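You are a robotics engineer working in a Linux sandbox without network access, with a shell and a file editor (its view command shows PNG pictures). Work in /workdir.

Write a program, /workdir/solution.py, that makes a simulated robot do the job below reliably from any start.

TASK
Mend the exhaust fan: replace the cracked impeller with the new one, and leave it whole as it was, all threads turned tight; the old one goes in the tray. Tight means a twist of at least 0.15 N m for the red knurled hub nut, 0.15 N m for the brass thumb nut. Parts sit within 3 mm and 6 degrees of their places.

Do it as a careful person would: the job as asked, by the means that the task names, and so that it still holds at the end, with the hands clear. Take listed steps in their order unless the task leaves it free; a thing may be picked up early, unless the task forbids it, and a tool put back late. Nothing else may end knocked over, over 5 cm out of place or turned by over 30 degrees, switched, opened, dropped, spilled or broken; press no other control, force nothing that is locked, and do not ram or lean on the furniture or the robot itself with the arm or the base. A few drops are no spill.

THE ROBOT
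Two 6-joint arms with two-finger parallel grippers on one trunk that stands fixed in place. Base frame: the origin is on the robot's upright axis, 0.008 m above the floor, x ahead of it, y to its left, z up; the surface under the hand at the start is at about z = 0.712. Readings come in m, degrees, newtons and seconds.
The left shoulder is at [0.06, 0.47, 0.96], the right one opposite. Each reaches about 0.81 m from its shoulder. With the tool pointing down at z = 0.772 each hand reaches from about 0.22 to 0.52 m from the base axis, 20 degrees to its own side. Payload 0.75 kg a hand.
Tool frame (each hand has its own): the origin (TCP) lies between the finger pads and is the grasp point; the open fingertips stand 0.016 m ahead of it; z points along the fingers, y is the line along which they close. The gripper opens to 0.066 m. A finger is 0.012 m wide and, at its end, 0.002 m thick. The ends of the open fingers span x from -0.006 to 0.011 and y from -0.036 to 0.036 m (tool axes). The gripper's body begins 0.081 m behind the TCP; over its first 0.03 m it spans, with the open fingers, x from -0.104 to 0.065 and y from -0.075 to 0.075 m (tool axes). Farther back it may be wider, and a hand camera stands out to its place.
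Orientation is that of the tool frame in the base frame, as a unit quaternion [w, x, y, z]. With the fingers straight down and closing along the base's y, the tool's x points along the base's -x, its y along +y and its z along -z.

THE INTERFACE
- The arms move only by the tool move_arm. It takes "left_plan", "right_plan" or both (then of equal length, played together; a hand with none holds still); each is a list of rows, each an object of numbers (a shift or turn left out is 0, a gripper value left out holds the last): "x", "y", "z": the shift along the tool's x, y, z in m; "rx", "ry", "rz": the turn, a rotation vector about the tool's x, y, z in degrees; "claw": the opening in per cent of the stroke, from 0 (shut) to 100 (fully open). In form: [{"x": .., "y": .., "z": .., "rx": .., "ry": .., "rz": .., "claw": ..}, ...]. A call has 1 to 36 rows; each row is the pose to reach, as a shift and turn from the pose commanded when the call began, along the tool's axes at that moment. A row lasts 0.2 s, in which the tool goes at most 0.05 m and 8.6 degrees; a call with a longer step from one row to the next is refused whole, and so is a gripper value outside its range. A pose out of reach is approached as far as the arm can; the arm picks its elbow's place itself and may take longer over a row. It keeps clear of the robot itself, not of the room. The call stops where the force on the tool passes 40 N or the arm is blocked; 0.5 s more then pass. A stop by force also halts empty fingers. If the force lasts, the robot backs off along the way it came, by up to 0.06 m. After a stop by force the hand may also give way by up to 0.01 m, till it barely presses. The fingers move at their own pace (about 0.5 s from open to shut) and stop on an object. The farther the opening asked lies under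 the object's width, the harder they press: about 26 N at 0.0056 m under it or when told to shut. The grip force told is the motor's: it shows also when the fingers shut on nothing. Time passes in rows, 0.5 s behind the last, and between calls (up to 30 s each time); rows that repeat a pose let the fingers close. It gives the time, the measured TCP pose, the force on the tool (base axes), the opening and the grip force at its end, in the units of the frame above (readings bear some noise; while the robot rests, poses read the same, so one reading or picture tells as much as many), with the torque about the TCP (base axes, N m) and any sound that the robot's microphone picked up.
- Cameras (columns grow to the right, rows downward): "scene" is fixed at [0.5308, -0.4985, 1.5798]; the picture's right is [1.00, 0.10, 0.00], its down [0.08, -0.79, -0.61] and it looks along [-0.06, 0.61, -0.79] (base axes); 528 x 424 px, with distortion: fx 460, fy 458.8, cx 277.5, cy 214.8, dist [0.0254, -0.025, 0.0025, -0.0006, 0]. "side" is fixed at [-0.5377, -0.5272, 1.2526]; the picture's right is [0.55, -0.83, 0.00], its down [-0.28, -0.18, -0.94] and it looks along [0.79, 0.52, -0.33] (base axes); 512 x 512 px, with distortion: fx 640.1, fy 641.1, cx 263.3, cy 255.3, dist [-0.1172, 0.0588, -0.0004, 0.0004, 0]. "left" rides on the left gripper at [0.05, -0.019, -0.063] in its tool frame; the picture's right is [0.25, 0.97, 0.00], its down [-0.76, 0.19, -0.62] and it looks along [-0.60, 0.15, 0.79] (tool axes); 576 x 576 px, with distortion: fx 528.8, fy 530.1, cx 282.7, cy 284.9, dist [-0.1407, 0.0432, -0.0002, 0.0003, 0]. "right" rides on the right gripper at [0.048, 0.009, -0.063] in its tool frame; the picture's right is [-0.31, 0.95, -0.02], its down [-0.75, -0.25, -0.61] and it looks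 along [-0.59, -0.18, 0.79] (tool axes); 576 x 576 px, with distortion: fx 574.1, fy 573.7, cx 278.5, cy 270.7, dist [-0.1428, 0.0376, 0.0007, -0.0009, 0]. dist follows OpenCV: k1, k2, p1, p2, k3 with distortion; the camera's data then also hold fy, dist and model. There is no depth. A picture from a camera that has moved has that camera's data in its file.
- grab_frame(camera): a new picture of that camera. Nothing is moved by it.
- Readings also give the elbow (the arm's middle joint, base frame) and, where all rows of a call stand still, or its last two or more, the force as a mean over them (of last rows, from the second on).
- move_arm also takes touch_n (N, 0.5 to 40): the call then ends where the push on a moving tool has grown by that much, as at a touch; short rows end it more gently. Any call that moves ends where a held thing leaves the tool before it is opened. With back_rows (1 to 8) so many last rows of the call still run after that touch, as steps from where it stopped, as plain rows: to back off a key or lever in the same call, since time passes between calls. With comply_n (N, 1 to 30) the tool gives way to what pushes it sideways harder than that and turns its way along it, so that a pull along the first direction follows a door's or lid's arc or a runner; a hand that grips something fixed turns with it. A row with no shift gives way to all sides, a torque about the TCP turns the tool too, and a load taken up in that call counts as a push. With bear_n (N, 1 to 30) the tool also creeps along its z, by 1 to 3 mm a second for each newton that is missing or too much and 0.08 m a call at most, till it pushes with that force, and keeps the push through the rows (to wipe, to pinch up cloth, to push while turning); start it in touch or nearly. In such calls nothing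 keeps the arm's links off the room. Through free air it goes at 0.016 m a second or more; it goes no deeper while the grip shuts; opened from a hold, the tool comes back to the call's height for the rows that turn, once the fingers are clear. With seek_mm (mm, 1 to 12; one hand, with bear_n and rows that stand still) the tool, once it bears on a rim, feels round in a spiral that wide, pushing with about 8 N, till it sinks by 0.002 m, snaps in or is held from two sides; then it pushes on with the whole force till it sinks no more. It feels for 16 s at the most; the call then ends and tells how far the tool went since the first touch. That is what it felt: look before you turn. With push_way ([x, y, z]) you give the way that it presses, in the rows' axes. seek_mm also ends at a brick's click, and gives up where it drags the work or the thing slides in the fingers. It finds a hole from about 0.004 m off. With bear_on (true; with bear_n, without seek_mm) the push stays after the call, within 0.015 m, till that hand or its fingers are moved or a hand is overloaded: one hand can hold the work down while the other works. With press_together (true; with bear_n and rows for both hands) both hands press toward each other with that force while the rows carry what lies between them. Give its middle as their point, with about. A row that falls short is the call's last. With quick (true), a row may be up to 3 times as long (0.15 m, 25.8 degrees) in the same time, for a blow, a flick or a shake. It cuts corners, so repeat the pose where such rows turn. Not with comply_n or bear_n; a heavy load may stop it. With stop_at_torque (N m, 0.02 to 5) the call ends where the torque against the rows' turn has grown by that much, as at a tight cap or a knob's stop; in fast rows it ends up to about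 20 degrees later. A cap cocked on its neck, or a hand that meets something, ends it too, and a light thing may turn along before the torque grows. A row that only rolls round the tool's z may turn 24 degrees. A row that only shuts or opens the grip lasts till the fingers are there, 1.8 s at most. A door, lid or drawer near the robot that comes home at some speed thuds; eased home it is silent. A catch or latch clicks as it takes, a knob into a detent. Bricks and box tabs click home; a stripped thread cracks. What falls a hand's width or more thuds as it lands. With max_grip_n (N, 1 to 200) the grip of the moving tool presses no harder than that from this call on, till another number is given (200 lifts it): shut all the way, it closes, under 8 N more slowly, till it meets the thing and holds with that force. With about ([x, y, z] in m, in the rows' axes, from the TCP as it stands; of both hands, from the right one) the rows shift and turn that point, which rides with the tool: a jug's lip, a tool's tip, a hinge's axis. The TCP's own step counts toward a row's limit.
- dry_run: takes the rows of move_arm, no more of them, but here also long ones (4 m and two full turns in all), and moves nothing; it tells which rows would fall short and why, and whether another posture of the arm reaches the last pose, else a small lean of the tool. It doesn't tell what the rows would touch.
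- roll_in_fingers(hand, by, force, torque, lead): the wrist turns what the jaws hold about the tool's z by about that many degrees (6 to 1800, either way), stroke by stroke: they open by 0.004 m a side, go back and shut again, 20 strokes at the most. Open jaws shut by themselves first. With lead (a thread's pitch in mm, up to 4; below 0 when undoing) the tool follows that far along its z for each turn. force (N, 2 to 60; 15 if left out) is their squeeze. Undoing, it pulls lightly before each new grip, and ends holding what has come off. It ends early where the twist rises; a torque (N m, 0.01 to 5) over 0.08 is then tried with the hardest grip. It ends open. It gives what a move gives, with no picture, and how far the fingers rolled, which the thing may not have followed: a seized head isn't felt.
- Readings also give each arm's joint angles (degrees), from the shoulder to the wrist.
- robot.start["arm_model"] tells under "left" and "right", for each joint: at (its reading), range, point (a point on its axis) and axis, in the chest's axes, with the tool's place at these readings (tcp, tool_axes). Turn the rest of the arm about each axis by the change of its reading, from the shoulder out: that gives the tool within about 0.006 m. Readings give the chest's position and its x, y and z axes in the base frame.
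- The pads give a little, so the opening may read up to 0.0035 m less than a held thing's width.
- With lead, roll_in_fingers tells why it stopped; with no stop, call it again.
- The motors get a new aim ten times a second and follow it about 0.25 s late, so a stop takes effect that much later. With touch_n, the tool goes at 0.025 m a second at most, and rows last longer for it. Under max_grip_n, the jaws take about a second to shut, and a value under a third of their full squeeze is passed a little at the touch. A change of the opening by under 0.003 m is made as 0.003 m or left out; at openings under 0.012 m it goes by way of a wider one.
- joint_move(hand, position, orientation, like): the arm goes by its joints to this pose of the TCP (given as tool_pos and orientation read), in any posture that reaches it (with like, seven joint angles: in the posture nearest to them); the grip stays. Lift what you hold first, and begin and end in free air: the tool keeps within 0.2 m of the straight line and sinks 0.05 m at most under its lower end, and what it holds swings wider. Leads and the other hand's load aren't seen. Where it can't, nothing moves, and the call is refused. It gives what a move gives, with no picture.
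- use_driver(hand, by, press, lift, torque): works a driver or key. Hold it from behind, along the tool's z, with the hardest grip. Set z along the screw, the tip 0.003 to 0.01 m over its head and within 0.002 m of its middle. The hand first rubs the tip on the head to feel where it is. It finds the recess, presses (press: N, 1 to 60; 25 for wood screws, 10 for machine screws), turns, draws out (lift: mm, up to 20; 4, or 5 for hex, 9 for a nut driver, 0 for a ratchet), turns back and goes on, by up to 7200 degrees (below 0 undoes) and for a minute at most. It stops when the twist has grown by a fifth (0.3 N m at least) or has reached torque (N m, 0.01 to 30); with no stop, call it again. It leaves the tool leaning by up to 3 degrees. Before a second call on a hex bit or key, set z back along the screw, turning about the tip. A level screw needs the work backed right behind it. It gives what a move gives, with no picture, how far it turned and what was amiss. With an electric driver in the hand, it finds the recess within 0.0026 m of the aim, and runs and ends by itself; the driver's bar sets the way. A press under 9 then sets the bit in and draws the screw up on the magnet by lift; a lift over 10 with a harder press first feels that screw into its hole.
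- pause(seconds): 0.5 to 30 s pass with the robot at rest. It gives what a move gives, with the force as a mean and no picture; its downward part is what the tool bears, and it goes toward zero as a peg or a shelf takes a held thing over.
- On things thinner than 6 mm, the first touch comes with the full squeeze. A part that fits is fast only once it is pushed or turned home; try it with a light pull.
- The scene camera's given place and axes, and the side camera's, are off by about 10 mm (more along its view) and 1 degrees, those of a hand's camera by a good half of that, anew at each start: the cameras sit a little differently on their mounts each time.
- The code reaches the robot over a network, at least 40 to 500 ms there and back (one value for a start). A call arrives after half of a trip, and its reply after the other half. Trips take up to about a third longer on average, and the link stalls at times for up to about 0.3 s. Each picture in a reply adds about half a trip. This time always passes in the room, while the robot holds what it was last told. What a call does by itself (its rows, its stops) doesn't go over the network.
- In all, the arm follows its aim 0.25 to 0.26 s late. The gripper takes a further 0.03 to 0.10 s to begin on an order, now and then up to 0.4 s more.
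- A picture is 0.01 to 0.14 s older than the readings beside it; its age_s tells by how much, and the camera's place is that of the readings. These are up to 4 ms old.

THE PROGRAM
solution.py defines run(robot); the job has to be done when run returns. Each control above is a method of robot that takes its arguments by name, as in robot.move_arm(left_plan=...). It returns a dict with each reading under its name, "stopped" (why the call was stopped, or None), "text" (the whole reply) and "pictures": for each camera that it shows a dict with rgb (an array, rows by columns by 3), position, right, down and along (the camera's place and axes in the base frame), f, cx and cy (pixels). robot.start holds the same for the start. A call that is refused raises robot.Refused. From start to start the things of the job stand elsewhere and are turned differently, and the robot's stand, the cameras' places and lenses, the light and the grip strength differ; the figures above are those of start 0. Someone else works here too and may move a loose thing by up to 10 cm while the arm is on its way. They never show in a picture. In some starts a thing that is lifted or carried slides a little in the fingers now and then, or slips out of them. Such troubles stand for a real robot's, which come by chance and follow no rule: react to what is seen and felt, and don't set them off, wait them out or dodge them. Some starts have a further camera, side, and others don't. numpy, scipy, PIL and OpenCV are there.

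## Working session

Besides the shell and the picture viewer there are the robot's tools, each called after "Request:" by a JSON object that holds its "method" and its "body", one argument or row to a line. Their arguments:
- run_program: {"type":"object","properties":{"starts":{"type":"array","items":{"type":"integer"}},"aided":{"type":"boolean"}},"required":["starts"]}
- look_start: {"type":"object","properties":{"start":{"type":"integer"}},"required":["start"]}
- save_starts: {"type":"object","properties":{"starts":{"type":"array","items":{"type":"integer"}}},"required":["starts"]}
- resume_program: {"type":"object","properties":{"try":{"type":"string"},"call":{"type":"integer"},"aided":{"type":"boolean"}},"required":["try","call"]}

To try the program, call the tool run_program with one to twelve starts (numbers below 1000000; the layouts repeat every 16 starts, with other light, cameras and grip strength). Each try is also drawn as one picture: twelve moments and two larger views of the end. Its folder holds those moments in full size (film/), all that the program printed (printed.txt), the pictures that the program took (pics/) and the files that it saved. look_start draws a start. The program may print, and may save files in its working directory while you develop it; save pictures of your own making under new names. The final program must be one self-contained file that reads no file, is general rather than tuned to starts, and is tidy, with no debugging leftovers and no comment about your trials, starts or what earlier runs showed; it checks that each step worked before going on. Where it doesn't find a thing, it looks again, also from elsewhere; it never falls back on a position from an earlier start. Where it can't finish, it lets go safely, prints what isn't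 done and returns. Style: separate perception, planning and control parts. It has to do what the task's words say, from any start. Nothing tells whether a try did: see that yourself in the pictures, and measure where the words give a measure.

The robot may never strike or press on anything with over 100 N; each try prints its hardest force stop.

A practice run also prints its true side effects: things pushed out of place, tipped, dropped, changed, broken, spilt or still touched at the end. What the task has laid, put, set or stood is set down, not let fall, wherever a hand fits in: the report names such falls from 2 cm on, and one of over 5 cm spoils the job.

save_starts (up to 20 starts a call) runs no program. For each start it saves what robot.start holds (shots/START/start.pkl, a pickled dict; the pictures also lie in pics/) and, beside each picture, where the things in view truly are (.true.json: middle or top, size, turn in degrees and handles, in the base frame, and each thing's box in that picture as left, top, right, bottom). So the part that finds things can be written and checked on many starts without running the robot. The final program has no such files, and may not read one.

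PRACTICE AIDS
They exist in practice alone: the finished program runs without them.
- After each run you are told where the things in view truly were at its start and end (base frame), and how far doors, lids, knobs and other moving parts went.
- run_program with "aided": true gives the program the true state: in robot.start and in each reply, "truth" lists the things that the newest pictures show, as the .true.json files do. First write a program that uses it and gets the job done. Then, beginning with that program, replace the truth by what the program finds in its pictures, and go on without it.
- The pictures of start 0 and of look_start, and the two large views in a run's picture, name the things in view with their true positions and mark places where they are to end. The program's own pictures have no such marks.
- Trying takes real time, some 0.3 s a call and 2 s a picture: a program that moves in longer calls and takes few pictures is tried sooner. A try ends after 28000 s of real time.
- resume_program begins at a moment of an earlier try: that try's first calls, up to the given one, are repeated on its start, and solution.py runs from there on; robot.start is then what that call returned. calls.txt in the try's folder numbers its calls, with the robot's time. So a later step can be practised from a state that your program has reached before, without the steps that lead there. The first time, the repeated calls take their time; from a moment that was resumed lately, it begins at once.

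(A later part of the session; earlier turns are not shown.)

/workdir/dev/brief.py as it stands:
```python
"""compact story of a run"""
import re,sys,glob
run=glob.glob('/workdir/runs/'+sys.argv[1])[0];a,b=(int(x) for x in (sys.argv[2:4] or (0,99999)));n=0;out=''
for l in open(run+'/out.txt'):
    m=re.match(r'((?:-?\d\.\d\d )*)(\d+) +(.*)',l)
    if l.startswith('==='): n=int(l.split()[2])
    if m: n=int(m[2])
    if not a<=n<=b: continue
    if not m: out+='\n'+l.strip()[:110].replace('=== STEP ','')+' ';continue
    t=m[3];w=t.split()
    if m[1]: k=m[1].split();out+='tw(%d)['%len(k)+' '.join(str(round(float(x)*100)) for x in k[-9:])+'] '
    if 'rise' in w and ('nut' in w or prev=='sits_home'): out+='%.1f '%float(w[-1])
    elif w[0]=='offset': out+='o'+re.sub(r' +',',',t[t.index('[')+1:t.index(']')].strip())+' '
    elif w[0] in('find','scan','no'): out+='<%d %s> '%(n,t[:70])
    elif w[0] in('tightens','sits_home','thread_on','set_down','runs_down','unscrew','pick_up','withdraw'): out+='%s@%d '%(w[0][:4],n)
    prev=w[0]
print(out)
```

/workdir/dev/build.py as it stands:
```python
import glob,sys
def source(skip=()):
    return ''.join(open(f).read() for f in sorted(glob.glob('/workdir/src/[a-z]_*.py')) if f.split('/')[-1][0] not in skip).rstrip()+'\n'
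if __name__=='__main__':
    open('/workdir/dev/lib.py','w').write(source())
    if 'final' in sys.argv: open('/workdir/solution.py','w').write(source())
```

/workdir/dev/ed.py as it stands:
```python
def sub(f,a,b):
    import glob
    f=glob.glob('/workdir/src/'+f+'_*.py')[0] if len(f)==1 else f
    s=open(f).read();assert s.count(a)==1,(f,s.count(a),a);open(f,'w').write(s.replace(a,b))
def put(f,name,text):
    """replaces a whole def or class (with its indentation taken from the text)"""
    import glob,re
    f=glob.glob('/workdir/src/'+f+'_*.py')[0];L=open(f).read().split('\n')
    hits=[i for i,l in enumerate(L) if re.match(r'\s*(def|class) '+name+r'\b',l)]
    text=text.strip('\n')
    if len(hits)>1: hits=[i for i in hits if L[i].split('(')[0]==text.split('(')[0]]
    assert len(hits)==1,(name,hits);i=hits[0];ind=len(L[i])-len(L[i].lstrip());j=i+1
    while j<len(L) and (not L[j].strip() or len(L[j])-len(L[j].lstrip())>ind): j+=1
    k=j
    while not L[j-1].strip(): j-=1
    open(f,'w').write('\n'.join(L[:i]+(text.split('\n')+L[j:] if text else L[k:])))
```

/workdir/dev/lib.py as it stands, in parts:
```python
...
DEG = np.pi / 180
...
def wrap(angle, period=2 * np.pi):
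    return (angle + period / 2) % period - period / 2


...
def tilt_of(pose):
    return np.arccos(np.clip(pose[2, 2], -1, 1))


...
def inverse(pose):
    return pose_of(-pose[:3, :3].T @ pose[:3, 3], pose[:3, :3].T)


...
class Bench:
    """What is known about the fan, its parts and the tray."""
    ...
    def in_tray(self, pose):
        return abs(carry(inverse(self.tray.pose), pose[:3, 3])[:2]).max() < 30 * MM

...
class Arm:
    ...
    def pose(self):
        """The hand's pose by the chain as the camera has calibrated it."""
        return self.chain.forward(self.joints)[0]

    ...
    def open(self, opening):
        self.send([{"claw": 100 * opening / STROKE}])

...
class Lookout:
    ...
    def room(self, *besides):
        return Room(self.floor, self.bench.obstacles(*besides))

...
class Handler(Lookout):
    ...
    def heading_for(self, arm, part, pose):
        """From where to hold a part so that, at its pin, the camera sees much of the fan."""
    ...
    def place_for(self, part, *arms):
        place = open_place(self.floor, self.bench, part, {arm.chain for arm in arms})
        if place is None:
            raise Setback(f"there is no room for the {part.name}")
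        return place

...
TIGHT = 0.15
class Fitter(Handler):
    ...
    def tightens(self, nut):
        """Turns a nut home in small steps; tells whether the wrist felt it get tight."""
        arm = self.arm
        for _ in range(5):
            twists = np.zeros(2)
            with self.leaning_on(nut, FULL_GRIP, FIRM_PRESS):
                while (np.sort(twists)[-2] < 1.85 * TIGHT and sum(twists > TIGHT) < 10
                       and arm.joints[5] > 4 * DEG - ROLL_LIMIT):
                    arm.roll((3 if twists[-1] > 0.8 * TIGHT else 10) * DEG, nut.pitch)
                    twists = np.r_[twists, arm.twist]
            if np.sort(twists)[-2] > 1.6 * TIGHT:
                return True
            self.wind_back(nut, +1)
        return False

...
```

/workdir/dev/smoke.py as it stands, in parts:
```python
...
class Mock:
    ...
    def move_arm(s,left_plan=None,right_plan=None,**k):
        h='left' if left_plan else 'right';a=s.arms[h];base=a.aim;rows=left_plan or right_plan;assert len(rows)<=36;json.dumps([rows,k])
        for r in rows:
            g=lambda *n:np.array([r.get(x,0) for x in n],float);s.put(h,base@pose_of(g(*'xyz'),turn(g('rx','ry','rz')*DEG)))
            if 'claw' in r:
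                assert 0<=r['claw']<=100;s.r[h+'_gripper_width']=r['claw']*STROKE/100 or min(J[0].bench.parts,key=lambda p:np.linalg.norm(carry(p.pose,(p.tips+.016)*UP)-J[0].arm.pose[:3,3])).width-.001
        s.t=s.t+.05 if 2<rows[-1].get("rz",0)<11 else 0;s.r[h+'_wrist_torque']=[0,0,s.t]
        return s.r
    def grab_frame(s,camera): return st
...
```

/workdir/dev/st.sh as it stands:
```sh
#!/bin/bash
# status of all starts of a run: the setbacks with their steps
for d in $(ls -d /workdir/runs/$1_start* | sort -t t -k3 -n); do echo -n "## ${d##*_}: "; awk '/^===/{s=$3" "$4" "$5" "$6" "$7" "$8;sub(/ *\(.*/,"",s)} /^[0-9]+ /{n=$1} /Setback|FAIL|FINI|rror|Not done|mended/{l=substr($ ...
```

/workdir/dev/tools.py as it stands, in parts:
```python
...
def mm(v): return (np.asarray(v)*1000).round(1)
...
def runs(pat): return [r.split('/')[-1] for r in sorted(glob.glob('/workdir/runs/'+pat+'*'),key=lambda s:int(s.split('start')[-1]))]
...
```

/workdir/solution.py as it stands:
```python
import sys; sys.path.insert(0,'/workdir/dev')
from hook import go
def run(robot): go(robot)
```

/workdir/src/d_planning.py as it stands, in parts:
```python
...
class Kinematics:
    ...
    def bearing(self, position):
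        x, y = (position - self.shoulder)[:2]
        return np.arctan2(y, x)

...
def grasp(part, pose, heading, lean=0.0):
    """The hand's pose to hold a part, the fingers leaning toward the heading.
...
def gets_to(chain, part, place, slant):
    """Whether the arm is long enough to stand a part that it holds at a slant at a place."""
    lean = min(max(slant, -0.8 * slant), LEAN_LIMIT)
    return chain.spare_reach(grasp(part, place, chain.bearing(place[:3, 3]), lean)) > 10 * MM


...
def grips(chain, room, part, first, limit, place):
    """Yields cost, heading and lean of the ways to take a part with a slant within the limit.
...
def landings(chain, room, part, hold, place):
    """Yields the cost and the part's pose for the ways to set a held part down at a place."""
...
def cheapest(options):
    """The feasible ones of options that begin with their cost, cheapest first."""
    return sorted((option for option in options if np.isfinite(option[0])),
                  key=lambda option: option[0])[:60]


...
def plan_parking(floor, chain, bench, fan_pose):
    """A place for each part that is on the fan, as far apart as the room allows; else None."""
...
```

```bash
cd /workdir/dev && grep -o "'text': \"[^\"]*\"\|'text': '[^']*'" ../runs/027_start7/out.txt | sort | uniq -c | sort -rn | head -5; cat > t40.py <<'EOF'
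from tools import *
def load(f):
    job,first,n=pickle.load(open(f,'rb'));fresh=Bench(job.bench.scale)
    for a,b in zip(job.bench.parts+[job.bench.fan,job.bench.tray],fresh.parts+[fresh.fan,fresh.tray]):
        for k in('pose','on_pin','rise','seat','thread'):
            if hasattr(a,k): setattr(b,k,getattr(a,k))
    fresh.table=job.bench.table;job.bench=fresh;job.arms=job.left,job.right;job.missing=[]
    vars(job.floor).pop('low',None)
    return job
if __name__=='__main__':
  for run in runs('026'):
    fs=sorted(glob.glob(f'/workdir/runs/{run}/state_*'),key=lambda f:int(f.split('_')[-2]))
    j=load(fs[2]);b=j.bench;t0=time.time();s=run
    for p in b.fasteners+[b.old]:
        pl=plan_parking(j.floor,j.left.chain,b,b.fan.pose)
        place=pl[p] if pl else j.place_for(p,j.left)
        hold=inverse(grasp(p,p.pose,j.heading_for(j.left,p,p.pose)))@p.pose;p.on_pin=False
        o=cheapest(landings(j.left.chain,j.room(p),p,hold,place));p.pose=o[0][1]
        s+=' %s%s:%.2f/t%d'%(p.name[0],'' if pl else '!',o[0][0],tilt_of(p.pose)/DEG)
    s+=' |'
    for p in [b.new]+b.fasteners[::-1]:
        a=j.left;o=cheapest(grips(a.chain,j.room(p),p,j.heading_for(a,p,p.pose),(2 if p.pitch else 20)*DEG,None))
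        s+=' %s:'%p.name[0]+('%.2f/%d/%d'%(o[0][0],wrap(o[0][1]-a.chain.bearing(p.pose[:3,3]))/DEG,o[0][2]/DEG) if o else '-')
        if not o:
            for a in j.arms:
                pl=j.place_for(p,a,j.left);o=cheapest(grips(a.chain,j.room(p),p,j.heading_for(a,p,p.pose),np.inf,pl));s+=' (%s %s %s)'%(a.side,'tray' if b.in_tray(pl) else mm(pl[:2,3]),o and '%.2f/%d'%(o[0][0],o[0][2]/DEG))
        p.on_pin=True
    print(s,gets_to(j.left.chain,b.old,b.tray.pose,21*DEG),round(time.time()-t0),flush=True)
EOF
python t40.py
```

```text
      1 'text': 'every row is in reach'
      1 'text': "right hand would fall short: row 1 (row 1: the arm would meet the robot's body; short by 0.064 m and 0.0 degrees; no clear posture reaches the last pose from here)"
      1 'text': "left hand would fall short: row 1 (row 1: the arm would meet the robot's body; short by 0.051 m and 0.0 degrees; no clear posture reaches the last pose from here)"
026_start16 n:0.00/t0 f:0.00/t0 g:0.02/t0 h:0.00/t0 c:0.00/t0 c:0.00/t0 | n:0.01/10/0 c:0.00/0/0 h:0.00/0/0 g:0.02/21/0 f:0.00/0/0 n:0.00/0/0 False 0
026_start18 n:0.00/t0 f:0.00/t0 g:0.02/t0 h:0.00/t0 c:0.00/t0 c:0.00/t0 | n:0.19/36/9 c:0.00/0/0 h:0.00/0/0 g:0.02/26/0 f:0.00/0/0 n:0.00/0/0 False 0
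026_start19 n:0.00/t0 f:0.00/t0 g:0.02/t0 h:0.00/t0 c:0.00/t0 c:0.00/t0 | n:0.03/22/0 c:0.00/0/0 h:0.00/0/0 g:0.02/22/0 f:0.00/0/0 n:0.00/0/0 False 0
026_start20 n:0.00/t0 f:0.00/t0 g:0.02/t0 h:0.00/t0 c:0.00/t0 c:0.00/t0 | n:0.02/-25/0 c:0.00/0/0 h:0.00/0/0 g:0.02/19/0 f:0.00/0/0 n:0.00/0/0 False 0
026_start22 n:0.04/t0 f:0.00/t0 g:0.01/t0 h:0.05/t0 c:0.03/t0 c:0.02/t0 | n:0.22/12/12 c:0.03/29/0 h:0.05/-60/0 g:0.01/6/0 f:0.00/0/0 n:0.04/0/0 True 0
026_start23 n:0.00/t0 f:0.00/t0 g:0.05/t0 h:0.00/t0 c:0.00/t0 c:0.02/t0 | n:0.03/-35/0 c:0.00/0/0 h:0.00/0/0 g:0.05/-59/0 f:0.00/0/0 n:0.00/0/0 False 0
026_start24 n:0.00/t0 f:0.00/t0 g:0.00/t0 h:0.00/t0 c:0.00/t0 c:0.00/t0 | n:- (left [381.  391.5] []) (right tray 0.03/0) c:0.00/0/0 h:0.00/0/0 g:0.00/-2/0 f:0.00/0/0 n:0.00/0/0 True 0
026_start26 n:0.00/t0 f:0.00/t0 g:0.05/t0 h:0.00/t0 c:0.00/t0 c:0.00/t0 | n:0.00/1/0 c:0.00/0/0 h:0.00/0/0 g:0.05/-61/0 f:0.00/0/0 n:0.00/0/0 False 0
026_start27 n:0.00/t0 f:0.00/t0 g:0.03/t0 h:0.05/t0 c:0.00/t0 c:0.02/t0 | n:0.01/6/0 c:0.00/0/0 h:0.05/-60/0 g:0.03/-38/0 f:0.00/0/0 n:0.00/0/0 False 0
026_start28 n:0.00/t0 f:0.02/t0 g:0.06/t0 h:0.00/t0 c:0.00/t0 c:0.02/t0 | n:0.02/13/0 c:0.00/0/0 h:0.00/0/0 g:0.06/-74/0 f:0.02/0/0 n:0.00/0/0 True 0
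026_start30 n:0.00/t0 f:0.00/t0 g:0.02/t0 h:0.00/t0 c:0.00/t0 c:0.00/t0 | n:0.22/-12/12 c:0.00/0/0 h:0.00/0/0 g:0.02/27/0 f:0.00/0/0 n:0.00/0/0 False 0
026_start31 n:0.00/t0 f:0.00/t0 g:0.03/t0 h:0.00/t0 c:0.03/t0 c:0.00/t0 | n:- (left [520.5  13.5] []) (right tray 0.03/0) c:0.03/29/0 h:0.00/0/0 g:0.03/-30/0 f:0.00/0/0 n:0.00/0/0 True 0
```

Request:
{"method": "run_program", "body": {
  "starts": [23,24,31,16],
  "aided": true
}}

```text
start 23: the program ran to its end; ended at 1484 s after 837 calls; force stops 0; side effects: none; picture: runs/028_start23/film.png
truly, at the start (base frame, m): new impeller middle [0.298, -0.027, 0.724], turned 65.0 degrees; brass collar middle [0.36, 0.172, 0.773], turned -83.0 degrees; wire guard middle [0.36, 0.172, 0.792], turned -38.0 degrees; red knurled hub nut middle [0.36, 0.172, 0.787], turned -83.0 degrees; brass thumb nut middle [0.285, 0.23, 0.779], turned -83.0 degrees; brass thumb nut middle [0.434, 0.114, 0.779], turned -83.0 degrees; cracked impeller middle [0.36, 0.169, 0.754], turned -83.0 degrees; fan scrap top [0.234, -0.183, 0.715], turned -117.0 degrees; wide yellow tape roll middle [0.494, -0.097, 0.739], turned -97.0 degrees; see-through carrier bag middle [0.459, -0.215, 0.769]; batten holder middle [0.442, -0.159, 0.731], turned -97.0 degrees; tray middle [0.234, -0.183, 0.721], turned -117.0 degrees; green exhaust fan middle [0.36, 0.172, 0.749], turned -83.0 degrees; ceiling rose middle [0.522, -0.213, 0.765], turned -97.0 degrees; batten holder middle [0.432, -0.227, 0.731], turned -97.0 degrees; ceiling rose middle [0.548, -0.146, 0.727], turned -97.0 degrees
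truly, at the end (base frame, m): new impeller middle [0.353, 0.179, 0.754], turned 131.0 degrees; brass collar middle [0.355, 0.176, 0.773], turned -83.0 degrees; wire guard middle [0.355, 0.176, 0.792], turned -38.0 degrees; red knurled hub nut middle [0.355, 0.176, 0.787], turned 44.0 degrees; brass thumb nut middle [0.281, 0.235, 0.779], turned -71.0 degrees; brass thumb nut middle [0.429, 0.118, 0.779], turned 141.0 degrees; cracked impeller middle [0.232, -0.178, 0.729], turned 173.0 degrees; fan scrap top [0.234, -0.183, 0.715], turned -117.0 degrees; lead's lamp holder middle [0.421, -0.425, 0.727], turned 112.0 degrees; lamp holder push bar middle [0.422, -0.428, 0.727], slid to -0.003 (shut -0.003, open 0.003); holder box middle [0.456, -0.543, 0.742], turned -97.0 degrees; screw box middle [0.431, -0.299, 0.727], turned -92.0 degrees; green lead middle [0.594, -0.415, 0.766]; drill bit box middle [0.561, -0.399, 0.734], turned -97.0 degrees; see-through carrier bag middle [0.459, -0.215, 0.769]; batten holder middle [0.432, -0.227, 0.731], turned -97.0 degrees
truly, parts that move: lamp holder push bar slides from -3 (shut) to 3 (open) mm: -3 at the start, -3 to -3 on the way, -3 at the end

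start 24: the program ran to its end; ended at 1459 s after 879 calls; force stops 0; side effects: none; picture: runs/028_start24/film.png
truly, at the start (base frame, m): new impeller middle [0.361, -0.174, 0.738], turned 69.0 degrees; brass collar middle [0.419, 0.17, 0.787], turned -72.0 degrees; wire guard middle [0.419, 0.17, 0.805], turned -27.0 degrees; red knurled hub nut middle [0.419, 0.17, 0.8], turned -72.0 degrees; brass thumb nut middle [0.337, 0.213, 0.793], turned -72.0 degrees; brass thumb nut middle [0.502, 0.128, 0.793], turned -72.0 degrees; cracked impeller middle [0.42, 0.168, 0.768], turned -72.0 degrees; fan scrap top [0.378, -0.039, 0.728], turned -89.0 degrees; green exhaust fan middle [0.419, 0.17, 0.763], turned -72.0 degrees; tray middle [0.378, -0.039, 0.734], turned -89.0 degrees; batten holder middle [0.56, -0.142, 0.747], turned -90.0 degrees; see-through carrier bag middle [0.584, -0.195, 0.783]; batten holder middle [0.558, -0.211, 0.747], turned -90.0 degrees; exhaust fan leaflet middle [0.784, 0.357, 0.857], turned -88.0 degrees; wide yellow tape roll middle [0.604, -0.074, 0.753], turned -90.0 degrees
truly, at the end (base frame, m): new impeller middle [0.417, 0.177, 0.768], turned 71.0 degrees; brass collar middle [0.415, 0.174, 0.787], turned -62.0 degrees; wire guard middle [0.415, 0.174, 0.805], turned -27.0 degrees; red knurled hub nut middle [0.415, 0.174, 0.8], turned -97.0 degrees; brass thumb nut middle [0.333, 0.217, 0.793], turned 81.0 degrees; brass thumb nut middle [0.498, 0.132, 0.793], turned 131.0 degrees; cracked impeller middle [0.375, -0.042, 0.742], turned -121.0 degrees; fan scrap top [0.378, -0.039, 0.728], turned -89.0 degrees; lead's lamp holder middle [0.575, -0.412, 0.742], turned 123.0 degrees; lamp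 holder push bar middle [0.576, -0.415, 0.741], slid to -0.003 (shut -0.003, open 0.003); green exhaust fan middle [0.415, 0.174, 0.763], turned -72.0 degrees; screw box middle [0.566, -0.282, 0.741], turned -85.0 degrees; holder box middle [0.62, -0.521, 0.757], turned -90.0 degrees; batten holder middle [0.558, -0.211, 0.747], turned -90.0 degrees; see-through carrier bag middle [0.584, -0.195, 0.783]
truly, parts that move: lamp holder push bar slides from -3 (shut) to 3 (open) mm: -3 at the start, -3 to -3 on the way, -3 at the end

start 31: the program ran to its end; ended at 1659 s after 770 calls; force stops 0; side effects: none; picture: runs/028_start31/film.png
truly, at the start (base frame, m): new impeller middle [0.278, -0.241, 0.738], turned -153.0 degrees; brass collar middle [0.438, 0.153, 0.789], turned -91.0 degrees; wire guard middle [0.438, 0.153, 0.808], turned -46.0 degrees; red knurled hub nut middle [0.438, 0.153, 0.803], turned -91.0 degrees; brass thumb nut middle [0.37, 0.223, 0.795], turned -91.0 degrees; brass thumb nut middle [0.506, 0.084, 0.795], turned -91.0 degrees; cracked impeller middle [0.438, 0.15, 0.769], turned -91.0 degrees; fan scrap top [0.382, -0.05, 0.728], turned -81.0 degrees; green exhaust fan middle [0.438, 0.153, 0.764], turned -91.0 degrees; tray middle [0.382, -0.05, 0.733], turned -81.0 degrees; batten holder middle [0.513, -0.216, 0.745], turned -102.0 degrees; see-through carrier bag middle [0.525, -0.272, 0.781]; wide yellow tape roll middle [0.569, -0.158, 0.754], turned -102.0 degrees; batten holder middle [0.497, -0.283, 0.745], turned -102.0 degrees
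truly, at the end (base frame, m): new impeller middle [0.431, 0.155, 0.769], turned -163.0 degrees; wire guard middle [0.435, 0.156, 0.808], turned -46.0 degrees; red knurled hub nut middle [0.434, 0.156, 0.803], turned -118.0 degrees; brass thumb nut middle [0.366, 0.225, 0.795], turned 60.0 degrees; brass thumb nut middle [0.502, 0.087, 0.795], turned -105.0 degrees; cracked impeller middle [0.381, -0.054, 0.742], turned -121.0 degrees; fan scrap top [0.382, -0.05, 0.728], turned -81.0 degrees; lead's lamp holder middle [0.46, -0.453, 0.741], turned 140.0 degrees; lamp holder push bar middle [0.462, -0.456, 0.74], slid to -0.003 (shut -0.003, open 0.003); screw box middle [0.491, -0.354, 0.741], turned -97.0 degrees; holder box middle [0.496, -0.599, 0.759], turned -102.0 degrees; batten holder middle [0.497, -0.283, 0.745], turned -102.0 degrees; see-through carrier bag middle [0.525, -0.272, 0.781]; ceiling rose middle [0.589, -0.276, 0.776], turned -102.0 degrees; drill bit box middle [0.612, -0.465, 0.748], turned -102.0 degrees; green lead middle [0.641, -0.483, 0.777]
truly, parts that move: lamp holder push bar slides from -3 (shut) to 3 (open) mm: -3 at the start, -3 to -3 on the way, -3 at the end

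start 16: the program ran to its end; ended at 1603 s after 854 calls; force stops 0; side effects: none; picture: runs/028_start16/film.png
truly, at the start (base frame, m): new impeller middle [0.441, 0.078, 0.727], turned 40.0 degrees; brass collar middle [0.526, 0.205, 0.778], turned -118.0 degrees; wire guard middle [0.526, 0.205, 0.798], turned -73.0 degrees; red knurled hub nut middle [0.526, 0.205, 0.793], turned -118.0 degrees; brass thumb nut middle [0.497, 0.299, 0.785], turned -118.0 degrees; brass thumb nut middle [0.556, 0.11, 0.785], turned -118.0 degrees; cracked impeller middle [0.525, 0.202, 0.759], turned -118.0 degrees; fan scrap top [0.387, -0.118, 0.716], turned -81.0 degrees; tray middle [0.387, -0.118, 0.722], turned -81.0 degrees; green exhaust fan middle [0.526, 0.205, 0.753], turned -118.0 degrees; batten holder middle [0.579, -0.122, 0.733], turned -103.0 degrees; batten holder middle [0.562, -0.188, 0.733], turned -103.0 degrees; see-through carrier bag middle [0.59, -0.179, 0.77]; screw box middle [0.555, -0.259, 0.731], turned -97.0 degrees; wide yellow tape roll middle [0.636, -0.066, 0.742], turned -103.0 degrees; ceiling rose middle [0.654, -0.183, 0.766], turned -102.0 degrees
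truly, at the end (base frame, m): new impeller middle [0.525, 0.206, 0.759], turned 26.0 degrees; brass collar middle [0.522, 0.205, 0.778], turned -114.0 degrees; wire guard middle [0.522, 0.204, 0.798], turned -72.0 degrees; red knurled hub nut middle [0.522, 0.205, 0.793], turned -154.0 degrees; brass thumb nut middle [0.491, 0.299, 0.785], turned 41.0 degrees; brass thumb nut middle [0.552, 0.111, 0.785], turned 172.0 degrees; cracked impeller middle [0.387, -0.122, 0.731], turned -109.0 degrees; fan scrap top [0.387, -0.118, 0.716], turned -81.0 degrees; lead's lamp holder middle [0.511, -0.362, 0.729], turned 114.0 degrees; lamp holder push bar middle [0.511, -0.365, 0.729], slid to -0.003 (shut -0.003, open 0.003); holder box middle [0.555, -0.504, 0.746], turned -103.0 degrees; fan plate box middle [0.551, -0.628, 0.769], turned -52.0 degrees; screw box middle [0.555, -0.259, 0.731], turned -97.0 degrees; green exhaust fan middle [0.522, 0.205, 0.753], turned -117.0 degrees; white cable coil middle [0.548, -0.631, 0.734], turned -102.0 degrees; white carrier bag middle [0.65, -0.59, 0.777]
truly, parts that move: lamp holder push bar slides from -3 (shut) to 3 (open) mm: -3 at the start, -3 to -3 on the way, -3 at the end
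```

```bash
cd /workdir; dev/st.sh 028; python dev/brief.py 028_start31 | cut -c1-330
```

```text
## start16: 
  [839 slide the fan back] @850 FINISHED
## start23: 
  [821 slide the fan back] @833 FINISHED
## start24: 
  [863 slide the fan back] @875 FINISHED
## start31: 
  [754 slide the fan back] @766 FINISHED

0 find the things (0s) <39 scan new impeller [ 282 -234  724] t0 0.99/147 T[278, -241, 724] y-153> <39 scan new impeller [ 281 -236  725] t0 0.99/147 T[278, -241, 724] y-153> <39 scan tray [634 435 724] t0 0.74/45 T[382, -50, 724] y-81 t0> <39 scan tray [381 -41 724] t0 0.88/107 T[382, -50, 724] y-81 t0> <39 scan tray [382 -44 7
40 get the right hand's bearings (126s) 
55 bring the fan within reach (153s) 
68 take off the near thumb nut (189s) 0.7 0.5 unsc@74 0.8 1.3 2.1 3.1 3.9 4.9 5.7 6.6 6.4 o0.3,20.7 set_@131 
140 take off the far thumb nut (389s) -1.0 -1.0 unsc@146 -1.4 -0.0 0.8 2.1 2.1 3.1 4.2 4.8 5.0 o0.4,20. set_@203 
213 take off the guard (586s) o0.7,12. o1.2,28.4 set_@225 
234 see how the blades stand (626s) <234 find l cracked impeller> 
237 take off the hub nut (632s) 0.6 0.1 unsc@243 -0.1 1.0 2.2 3.0 4.6 5.6 6.3 6.5 o0.4,21.8 set_@292 
302 take off the collar (795s) o0.2,12.5 o0.5,31.6 set_@313 
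322 take off the cracked impeller (830s) <322 find l cracked impeller> o1.1,13.7 o0.9,60.4 set_@336 
345 fit the new impeller (874s) <347 find r tray> <349 scan tray [380 -45 724] t0 0.80/103 T[382, -50, 724] y-81 t0> <351 scan tray [378 -46 724] t0 0.78/100 T[382, -50, 724] y-81 t0> pick@351 set_@359 pick@370 thre@379 o0.2,67.5 o1.2,56.7 o0.7,43.1 sits@392 -0.6 
395 lay the cracked impeller in the tray (970s) <396 find l tray> <398 scan tray [381 -45 724] t0 0.84/118 T[382, -50, 724] y-81 t0> <400 scan tray [380 -45 724] t0 0.84/118 T[382, -50, 724] y-81 t0> pick@400 set_@409 <417 find l tray> <419 scan tray [380 -44 724] t0 0.81/112 T[382, -50, 724] y-81 t0> <421 scan tray [379 -45 724
422 fit the collar (1022s) pick@423 thre@431 o0.9,38.2 o1.1,27.8 o0.6,13.4 sits@444 -1.2 
447 fit the hub nut (1067s) pick@448 thre@457 o0.3,28.9 o1.,17.7 o0.4,6.2 runs@470 5.0 3.9 2.7 1.5 0.6 -0.1 tigh@509 tw(20)[1 -1 0 7 6 25 23 29 33] sits@533 0.4 
537 fit the guard (1282s) pick@538 thre@547 o1.7,35.4 o2.4,25.3 o1.6,9.8 o0.9,0.1 sits@559 0.3 
562 fit the far thumb nut (1333s) pick@563 thre@575 o4.3,27.7 o0.7,21.1 o0.1,7. runs@589 5.3 4.8 4.5 3.6 1.9 1.2 0.3 tigh@636 tw(7)[-6 18 23 25 25 29 39] sits@647 0.6 
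650 fit the near thumb nut (1571s) pick@651 thre@660 o4.1,31.2 o0.2,19.7 o0.2,6.1 runs@672 5.6 4.7 4.2 3.0 2.1 1.4 0.8 tigh@718 tw(29)[4 6 5 11 16 3 10 32 34] sits@751 0.6 
754 slide the fan back (1861s) 
FINISHED with@766 
```

```bash
cd /workdir && cat > /tmp/e.py <<'EOF'
import sys;sys.path.insert(0,'dev')
from ed import *
sub('f',"""            if np.sort(twists)[-2] > 1.6 * TIGHT:
                return True
""","""            if (twist := np.sort(twists)[-2]) > 1.6 * TIGHT:
                print(f"The {nut.name} is tightened with {twist:.2f} N m.")
                return True
""")
EOF
python /tmp/e.py && python dev/build.py final && wc solution.py
```

```text
 2056 10886 92339 solution.py
```

Request:
{"method": "run_program", "body": {
  "starts": [101,109]
}}

```text
start 101: the program ran to its end; ended at 2324 s after 1314 calls; force stops 0; side effects: none; picture: runs/029_start101/film.png
truly, at the start (base frame, m): new impeller middle [0.439, -0.144, 0.726], turned -39.0 degrees; brass collar middle [0.482, 0.26, 0.776], turned -94.0 degrees; wire guard middle [0.482, 0.26, 0.794], turned -49.0 degrees; red knurled hub nut middle [0.482, 0.26, 0.79], turned -94.0 degrees; brass thumb nut middle [0.419, 0.333, 0.782], turned -94.0 degrees; brass thumb nut middle [0.544, 0.186, 0.782], turned -94.0 degrees; cracked impeller middle [0.481, 0.257, 0.756], turned -94.0 degrees; fan scrap top [0.442, 0.047, 0.715], turned -74.0 degrees; tray middle [0.442, 0.047, 0.721], turned -74.0 degrees; green exhaust fan middle [0.482, 0.26, 0.751], turned -94.0 degrees; batten holder middle [0.611, -0.082, 0.734], turned -90.0 degrees; see-through carrier bag middle [0.635, -0.135, 0.77]; batten holder middle [0.609, -0.151, 0.734], turned -90.0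 degrees; wide yellow tape roll middle [0.655, -0.013, 0.743], turned -90.0 degrees; screw box middle [0.618, -0.222, 0.73], turned -85.0 degrees; ceiling rose middle [0.698, -0.125, 0.767], turned -90.0 degrees
truly, at the end (base frame, m): new impeller middle [0.369, -0.114, 0.726], turned -23.0 degrees; brass collar middle [0.485, 0.455, 0.716], turned -68.0 degrees; wire guard middle [0.454, 0.564, 0.735], turned -1.0 degrees; red knurled hub nut middle [0.389, 0.402, 0.721], turned 146.0 degrees; brass thumb nut middle [0.457, 0.397, 0.719], turned 103.0 degrees; brass thumb nut middle [0.524, 0.398, 0.719], turned 119.0 degrees; cracked impeller middle [0.627, 0.507, 0.726], turned -58.0 degrees; fan scrap top [0.442, 0.047, 0.715], turned -74.0 degrees; green exhaust fan middle [0.467, 0.264, 0.751], turned -92.0 degrees; lead's lamp holder middle [0.617, -0.353, 0.728], turned 143.0 degrees; lamp holder push bar middle [0.619, -0.355, 0.728], slid to -0.003 (shut -0.003, open 0.003); holder box middle [0.673, -0.46, 0.745], turned -90.0 degrees
truly, parts that move: lamp holder push bar slides from -3 (shut) to 3 (open) mm: -3 at the start, -3 to -3 on the way, -3 at the end
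Setback: the far thumb nut is not where it was.
Setback: the new impeller cannot be taken as it lies.
Setback: the new impeller cannot be taken as it lies.
Setback: the new impeller cannot be taken as it lies.
Setback: the new impeller cannot be taken as it lies.
Setback: the new impeller cannot be taken as it lies.
Setback: the new impeller cannot be taken as it lies.
Not done: fit the new impeller; lay the cracked impeller in the tray; fit the collar; fit the hub nut; fit the guard; fit the far thumb nut; fit the near thumb nut; slide the fan back

start 109: the program ran to its end; ended at 1585 s after 855 calls; force stops 0; side effects: fan frame was pushed out of place; fan frame hangs over the edge; picture: runs/029_start109/film.png
truly, at the start (base frame, m): new impeller middle [0.414, 0.111, 0.731], turned -83.0 degrees; brass collar middle [0.457, 0.3, 0.78], turned -73.0 degrees; wire guard middle [0.457, 0.3, 0.798], turned -28.0 degrees; red knurled hub nut middle [0.457, 0.3, 0.794], turned -73.0 degrees; brass thumb nut middle [0.373, 0.344, 0.786], turned -73.0 degrees; brass thumb nut middle [0.54, 0.255, 0.786], turned -73.0 degrees; cracked impeller middle [0.458, 0.297, 0.761], turned -73.0 degrees; fan scrap top [0.441, -0.054, 0.721], turned -85.0 degrees; tray middle [0.441, -0.054, 0.727], turned -85.0 degrees; green exhaust fan middle [0.457, 0.3, 0.755], turned -73.0 degrees; exhaust fan leaflet middle [0.712, 0.463, 0.849], turned -85.0 degrees; batten holder middle [0.616, -0.011, 0.737], turned -84.0 degrees; see-through carrier bag middle [0.644, -0.062, 0.775]; batten holder middle [0.621, -0.08, 0.737], turned -84.0 degrees; wide yellow tape roll middle [0.652, 0.061, 0.747], turned -84.0 degrees
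truly, at the end (base frame, m): new impeller middle [0.3, 0.399, 0.761], turned 61.0 degrees; brass collar middle [0.298, 0.396, 0.78], turned 58.0 degrees; wire guard middle [0.298, 0.397, 0.798], turned 112.0 degrees; red knurled hub nut middle [0.298, 0.396, 0.794], turned 128.0 degrees; brass thumb nut middle [0.333, 0.308, 0.787], turned -14.0 degrees; brass thumb nut middle [0.263, 0.484, 0.786], turned 74.0 degrees; cracked impeller middle [0.428, -0.046, 0.735], turned -115.0 degrees; fan scrap top [0.441, -0.054, 0.721], turned -85.0 degrees; green exhaust fan middle [0.298, 0.396, 0.755], turned 67.0 degrees; exhaust fan leaflet middle [0.723, 0.464, 0.849], turned -86.0 degrees
Setback: the collar is not where it was.
The hub nut is tightened with 0.29 N m.
The far thumb nut is tightened with 0.32 N m.
Setback: the near thumb nut is not where it was.
Setback: the fan is not where it was.
Setback: the hand does not get there.
Setback: the near thumb nut is not where it was.
Setback: the near thumb nut cannot be taken as it lies.
Setback: the near thumb nut cannot be taken as it lies.
Not done: fit the near thumb nut; slide the fan back
```

View /workdir/runs/029_start109/film.png

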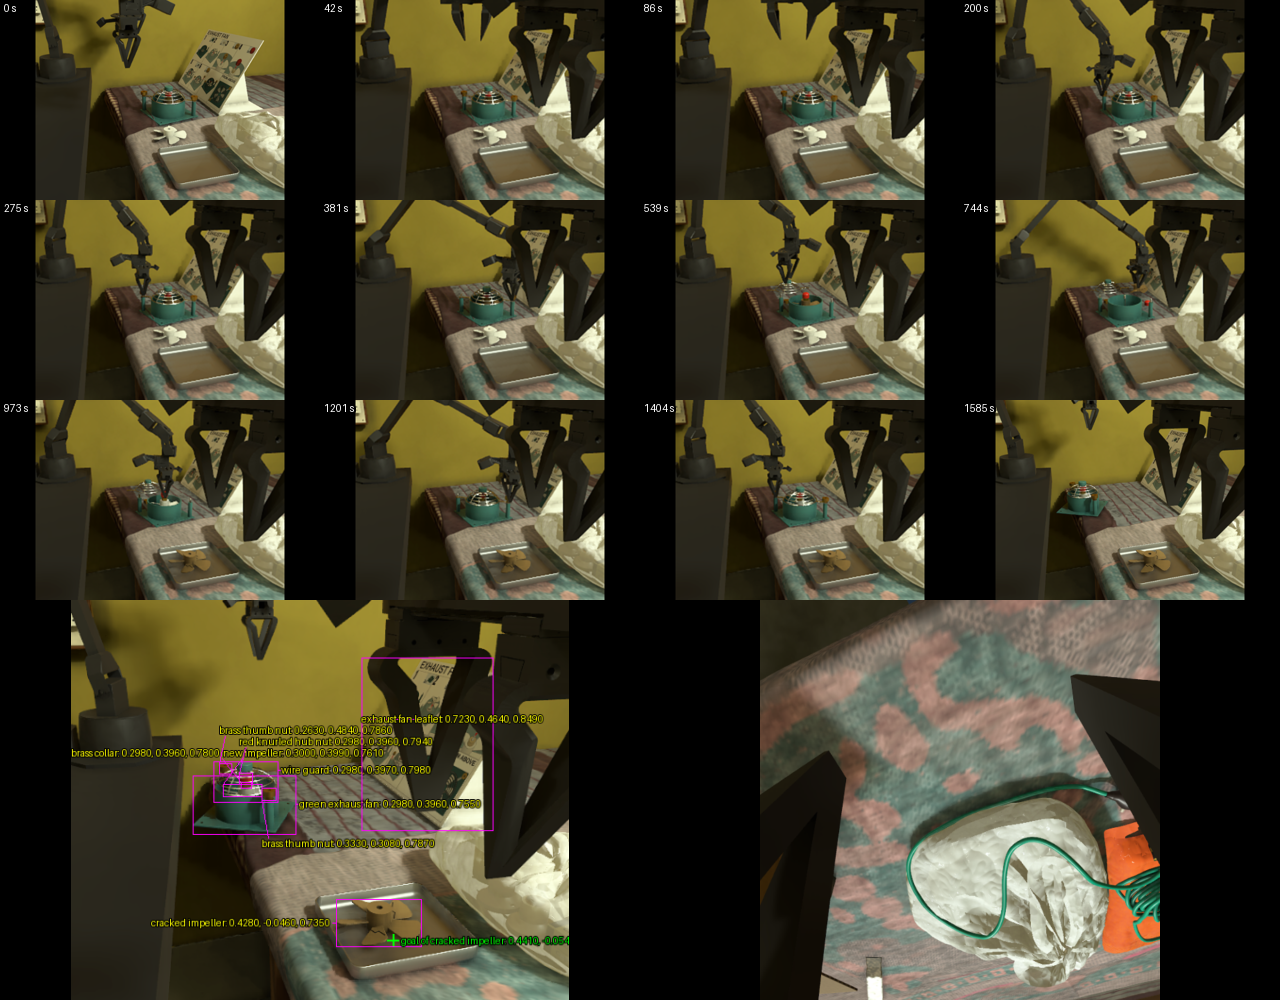

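```bash
cd /workdir && ls runs/029_start109 runs/029_start109/film; ls runs/029_start109/pics | wc -l; ls runs/029_start109/pics | tail -5; sed -n '640,650p' runs/029_start109/calls.txt | cut -c1-200
```

```text
runs/029_start109:
calls.txt
film
film.png
pics
printed.txt
solution.py

runs/029_start109/film:
00_0s.png
01_42s.png
02_86s.png
03_200s.png
04_275s.png
05_381s.png
06_539s.png
07_744s.png
08_973s.png
09_1201s.png
10_1404s.png
11_1585s.png
396
897_left.png
902_left.json
902_left.png
906_right.json
906_right.png
640 1208.4 s move_arm
641 1209.5 s move_arm
642 1213.1 s move_arm
643 1214.2 s move_arm
644 1215.3 s move_arm
645 1218.9 s move_arm
646 1219.1 s grab_frame
647 1221.1 s move_arm
648 1223.0 s move_arm
649 1224.0 s move_arm
650 1227.8 s move_arm
```

```bash
cd /workdir && awk '$2>1385 && $2<1500' runs/029_start109/calls.txt | awk '{printf "%s:%s%s ",$1,int($2),substr($4,1,1)}'; echo; ls runs/029_start109/pics | grep png | tail -32 | tr '\n' ' '; cat runs/029_start109/pics/897_left.json | head -c 600; cat dev/mont.py
```

```text
755:1388m 756:1389m 757:1390m 758:1394m 759:1394g 760:1396m 761:1397m 762:1401m 763:1402m 764:1403m 765:1407m 766:1407g 767:1409m 768:1411m 769:1413m 770:1414m 771:1418m 772:1419m 773:1420m 774:1423m 775:1423g 776:1425m 777:1427m 778:1428m 779:1432m 780:1433m 781:1434m 782:1438m 783:1438g 784:1440m 785:1441m 786:1445m 787:1446m 788:1447m 789:1451m 790:1451g 791:1453m 792:1456m 793:1457j 794:1462m 795:1465m 796:1466g 797:1467m 798:1469m 799:1470j 800:1473m 801:1473g 802:1481m 803:1481g 804:1485m 805:1485g 806:1491m 807:1491g 808:1497m 809:1497g 
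707_left.png 715_left.png 722_left.png 730_left.png 773_left.png 778_left.png 780_left.png 782_left.png 786_left.png 788_left.png 793_left.png 799_left.png 806_left.png 814_left.png 822_left.png 831_left.png 839_left.png 846_left.png 852_left.png 857_left.png 860_left.png 862_left.png 864_left.png 866_left.png 868_left.png 870_left.png 872_left.png 874_left.png 876_left.png 897_left.png 902_left.png 906_right.png {"position": [0.1915, 0.1913, 0.8443], "right": [-0.3023, 0.9516, -0.0546], "down": [0.5391, 0.2179, 0.8136], "along": [0.7862, 0.2165, -0.5789], "f": 488.3, "cx": 287.9, "cy": 287.7, "fy": 488.2, "dist": [-0.1259, 0.0356, -0.0006, 0.0009, 0], "model": "radial", "age_s": 0.116}import sys, cv2, numpy as np
out=sys.argv[1]; cols=int(sys.argv[2]); size=int(sys.argv[3]); files=sys.argv[4:]
ims=[]
for f in files:
    im=cv2.imread(f); h,w=im.shape[:2]; s=size/max(h,w)
    im=cv2.resize(im,(int(w*s),int(h*s)),interpolation=cv2.INTER_AREA if s<1 else cv2.INTER_CUBIC)
    ims.append((f,im))
H=max(i.shape[0] for _,i in ims)
rows=(len(ims)+cols-1)//cols
M=np.zeros((rows*H,cols*size,3),np.uint8)
for k,(f,im) in enumerate(ims):
    r,c=divmod(k,cols); M[r*H:r*H+im.shape[0],c*size:c*size+im.shape[1]]=im
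    cv2.putText(M,'/'.join(f.split('/')[-3:]).replace('pics/','')[-34:-4],(c*size+3,r*H+14),0,0.45,(0,255,255),1)
cv2.imwrite(out,M)
```

```bash
cd /workdir/runs/029_start109/pics && python /workdir/dev/mont.py /workdir/v/a.png 4 330 788_left.png 793_left.png 799_left.png 806_left.png 814_left.png 822_left.png 831_left.png 839_left.png 846_left.png 852_left.png 857_left.png 860_left.png
```

```text
(no output)
```

View /workdir/v/a.png

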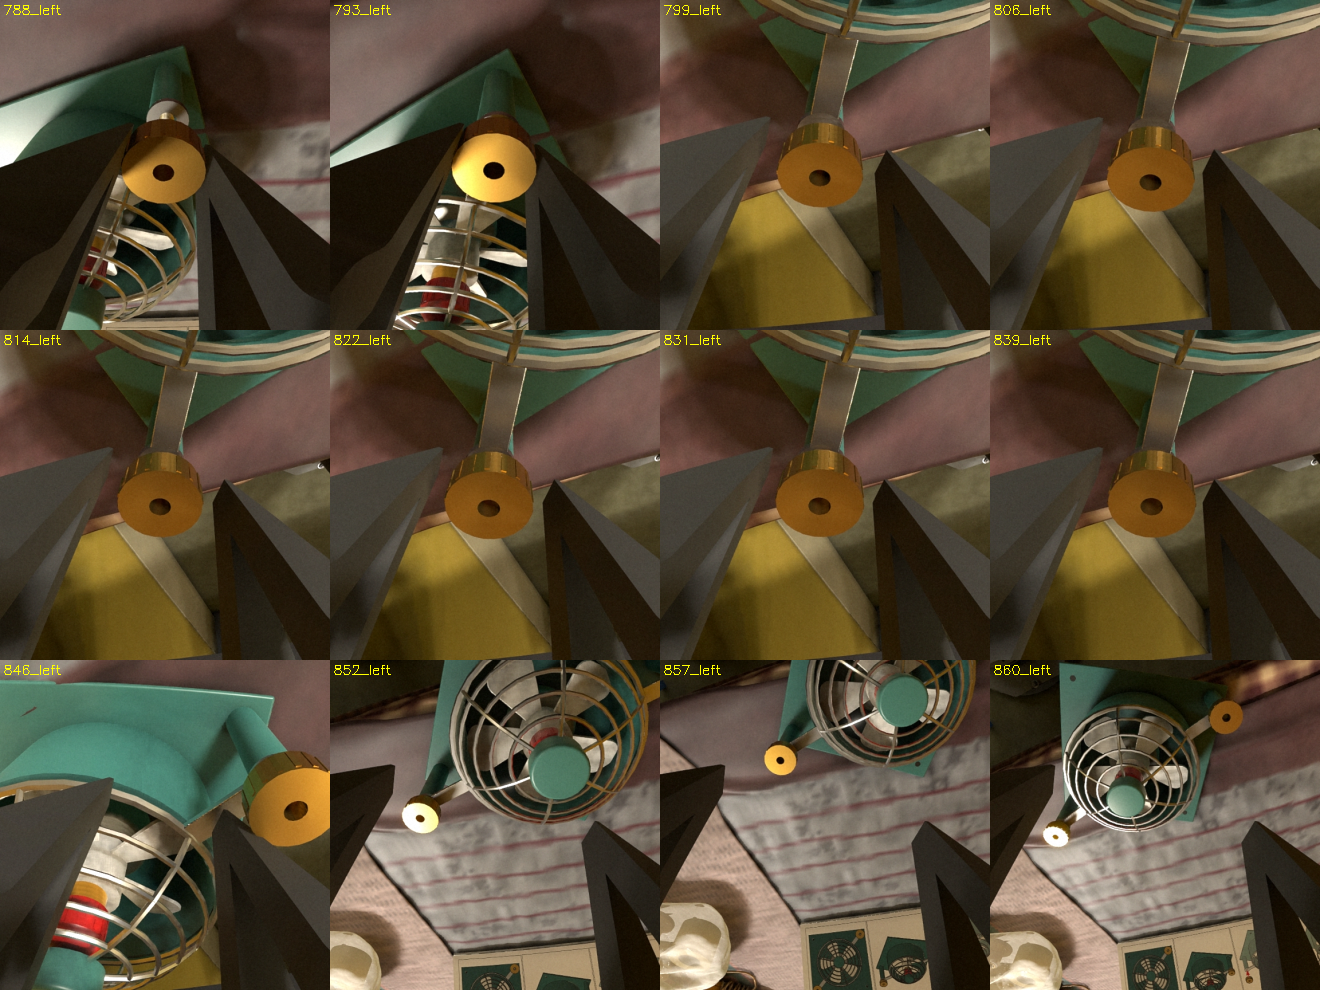

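```bash
cd /workdir && cp solution.py /tmp/final_029.py && cat > solution.py <<'EOF'
def run(robot):
    def tr(r):
        T=r['truth'];return [(t['name'][:5],t['centre'],t['yaw'],t['tilt']) for t in T if 'thumb' in t['name'] or 'guard' in t['name']]
    r=robot.start;print(r['left_force'],r['left_wrist_torque'],r['left_grasp_force'],r['left_gripper_width'],tr(robot.grab_frame(camera='left')))
    for k in range(16):
        r=robot.move_arm(left_plan=[{'rz':10,'z':.000026}])
        print(k,r['left_force'],r['left_wrist_torque'][2],r['left_joint angles'][6],tr(robot.grab_frame(camera='left')) if k%2 else '')
EOF
```

```text
(no output)
```

Request:
{"method": "resume_program", "body": {
  "try": "029_start109",
  "call": 785,
  "aided": true
}}

```text
start 109: the program ran to its end; ended at 1458 s after 25 calls; force stops 0; side effects: fan nut1 is still touched; picture: runs/030_start109/film.png
truly, at the start (base frame, m): new impeller middle [0.414, 0.111, 0.731], turned -83.0 degrees; brass collar middle [0.457, 0.3, 0.78], turned -73.0 degrees; wire guard middle [0.457, 0.3, 0.798], turned -28.0 degrees; red knurled hub nut middle [0.457, 0.3, 0.794], turned -73.0 degrees; brass thumb nut middle [0.373, 0.344, 0.786], turned -73.0 degrees; brass thumb nut middle [0.54, 0.255, 0.786], turned -73.0 degrees; cracked impeller middle [0.458, 0.297, 0.761], turned -73.0 degrees; fan scrap top [0.441, -0.054, 0.721], turned -85.0 degrees; tray middle [0.441, -0.054, 0.727], turned -85.0 degrees; green exhaust fan middle [0.457, 0.3, 0.755], turned -73.0 degrees; exhaust fan leaflet middle [0.712, 0.463, 0.849], turned -85.0 degrees; batten holder middle [0.616, -0.011, 0.737], turned -84.0 degrees; see-through carrier bag middle [0.644, -0.062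, 0.775]; batten holder middle [0.621, -0.08, 0.737], turned -84.0 degrees; wide yellow tape roll middle [0.652, 0.061, 0.747], turned -84.0 degrees
truly, at the end (base frame, m): new impeller middle [0.416, 0.293, 0.761], turned -80.0 degrees; brass collar middle [0.415, 0.296, 0.78], turned -83.0 degrees; wire guard middle [0.416, 0.297, 0.798], turned -30.0 degrees; red knurled hub nut middle [0.415, 0.296, 0.794], turned -13.0 degrees; brass thumb nut middle [0.333, 0.344, 0.788], turned 9.0 degrees; brass thumb nut middle [0.497, 0.249, 0.786], turned -68.0 degrees; cracked impeller middle [0.428, -0.046, 0.735], turned -115.0 degrees; fan scrap top [0.441, -0.054, 0.721], turned -85.0 degrees; green exhaust fan middle [0.415, 0.296, 0.755], turned -75.0 degrees; exhaust fan leaflet middle [0.723, 0.464, 0.849], turned -86.0 degrees; tray middle [0.441, -0.054, 0.727], turned -85.0 degrees; wide yellow tape roll middle [0.652, 0.061, 0.747], turned -84.0 degrees
[-1.8, 1.6, 3.2] [-0.05, -0.04, 0.02] 6.6 0.0238 [('wire ', [0.419, 0.295, 0.798], -30.0, 0), ('brass', [0.336, 0.343, 0.788], 152.0, 0), ('brass', [0.5, 0.247, 0.786], -68.0, 0)]
0 [-0.2, 1.5, 2.9] -0.01 156.2 
1 [1.0, 1.9, 2.3] 0.02 146.4 [('wire ', [0.419, 0.295, 0.798], -30.0, 0), ('brass', [0.336, 0.343, 0.788], 147.0, 0), ('brass', [0.5, 0.247, 0.786], -68.0, 0)]
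2 [1.2, 2.6, 2.3] 0.05 136.5 
3 [1.7, 2.2, 2.8] 0.06 126.6 [('wire ', [0.419, 0.295, 0.798], -30.0, 0), ('brass', [0.336, 0.343, 0.788], 128.0, 0), ('brass', [0.5, 0.247, 0.786], -68.0, 0)]
4 [-0.6, 2.6, 3.6] -0.02 116.6 
5 [1.9, 1.6, 2.1] 0.07 106.7 [('wire ', [0.419, 0.295, 0.798], -30.0, 0), ('brass', [0.336, 0.343, 0.788], 108.0, 0), ('brass', [0.5, 0.247, 0.786], -68.0, 0)]
6 [1.3, -0.5, -1.0] 0.05 96.4 
7 [1.5, 0.2, -0.1] 0.04 86.5 [('wire ', [0.418, 0.296, 0.798], -30.0, 0), ('brass', [0.335, 0.343, 0.788], 88.0, 0), ('brass', [0.499, 0.248, 0.786], -68.0, 0)]
8 [1.5, -1.5, 0.5] 0.06 76.2 
9 [1.8, 0.1, 1.6] 0.03 66.4 [('wire ', [0.418, 0.296, 0.798], -30.0, 0), ('brass', [0.334, 0.343, 0.788], 68.0, 0), ('brass', [0.499, 0.248, 0.786], -68.0, 0)]
10 [0.7, -1.4, 0.0] 0.03 55.8 
11 [3.1, -2.3, -0.5] 0.07 46.9 [('wire ', [0.417, 0.296, 0.798], -30.0, 0), ('brass', [0.334, 0.343, 0.788], 49.0, 0), ('brass', [0.498, 0.249, 0.786], -68.0, 0)]
12 [1.8, 0.3, -0.1] 0.02 36.1 
13 [1.3, -0.7, 2.0] 0.09 26.8 [('wire ', [0.416, 0.296, 0.798], -30.0, 0), ('brass', [0.333, 0.343, 0.788], 29.0, 0), ('brass', [0.498, 0.249, 0.786], -68.0, 0)]
14 [0.8, -1.5, -0.7] 0.03 16.4 
15 [0.3, -1.8, 0.1] 0.04 6.6 [('wire ', [0.416, 0.297, 0.798], -30.0, 0), ('brass', [0.333, 0.344, 0.788], 9.0, 0), ('brass', [0.497, 0.249, 0.786], -68.0, 0)]
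```

```bash
cd /workdir && cat > solution.py <<'EOF'
def run(robot):
    def tr(r):
        T=r['truth'];return [(t['name'][:5],t['centre'],t['yaw'],t['tilt']) for t in T if 'thumb' in t['name'] or 'guard' in t['name']]
    r=robot.start;print(r['left_tool_pos'],r['left_joint angles'][6],r['left_force'],r['left_wrist_torque'],r['left_grasp_force'],r['left_gripper_width'],tr(robot.grab_frame(camera='left')))
    for k in range(7):
        r=robot.move_arm(left_plan=[{'rz':-23},{'rz':-46}])
        print(k,r['left_tool_pos'],r['left_force'],r['left_wrist_torque'][2],r['left_joint angles'][6],r['left_gripper_width'],tr(robot.grab_frame(camera='left'))[:1])
EOF
```

```text
(no output)
```

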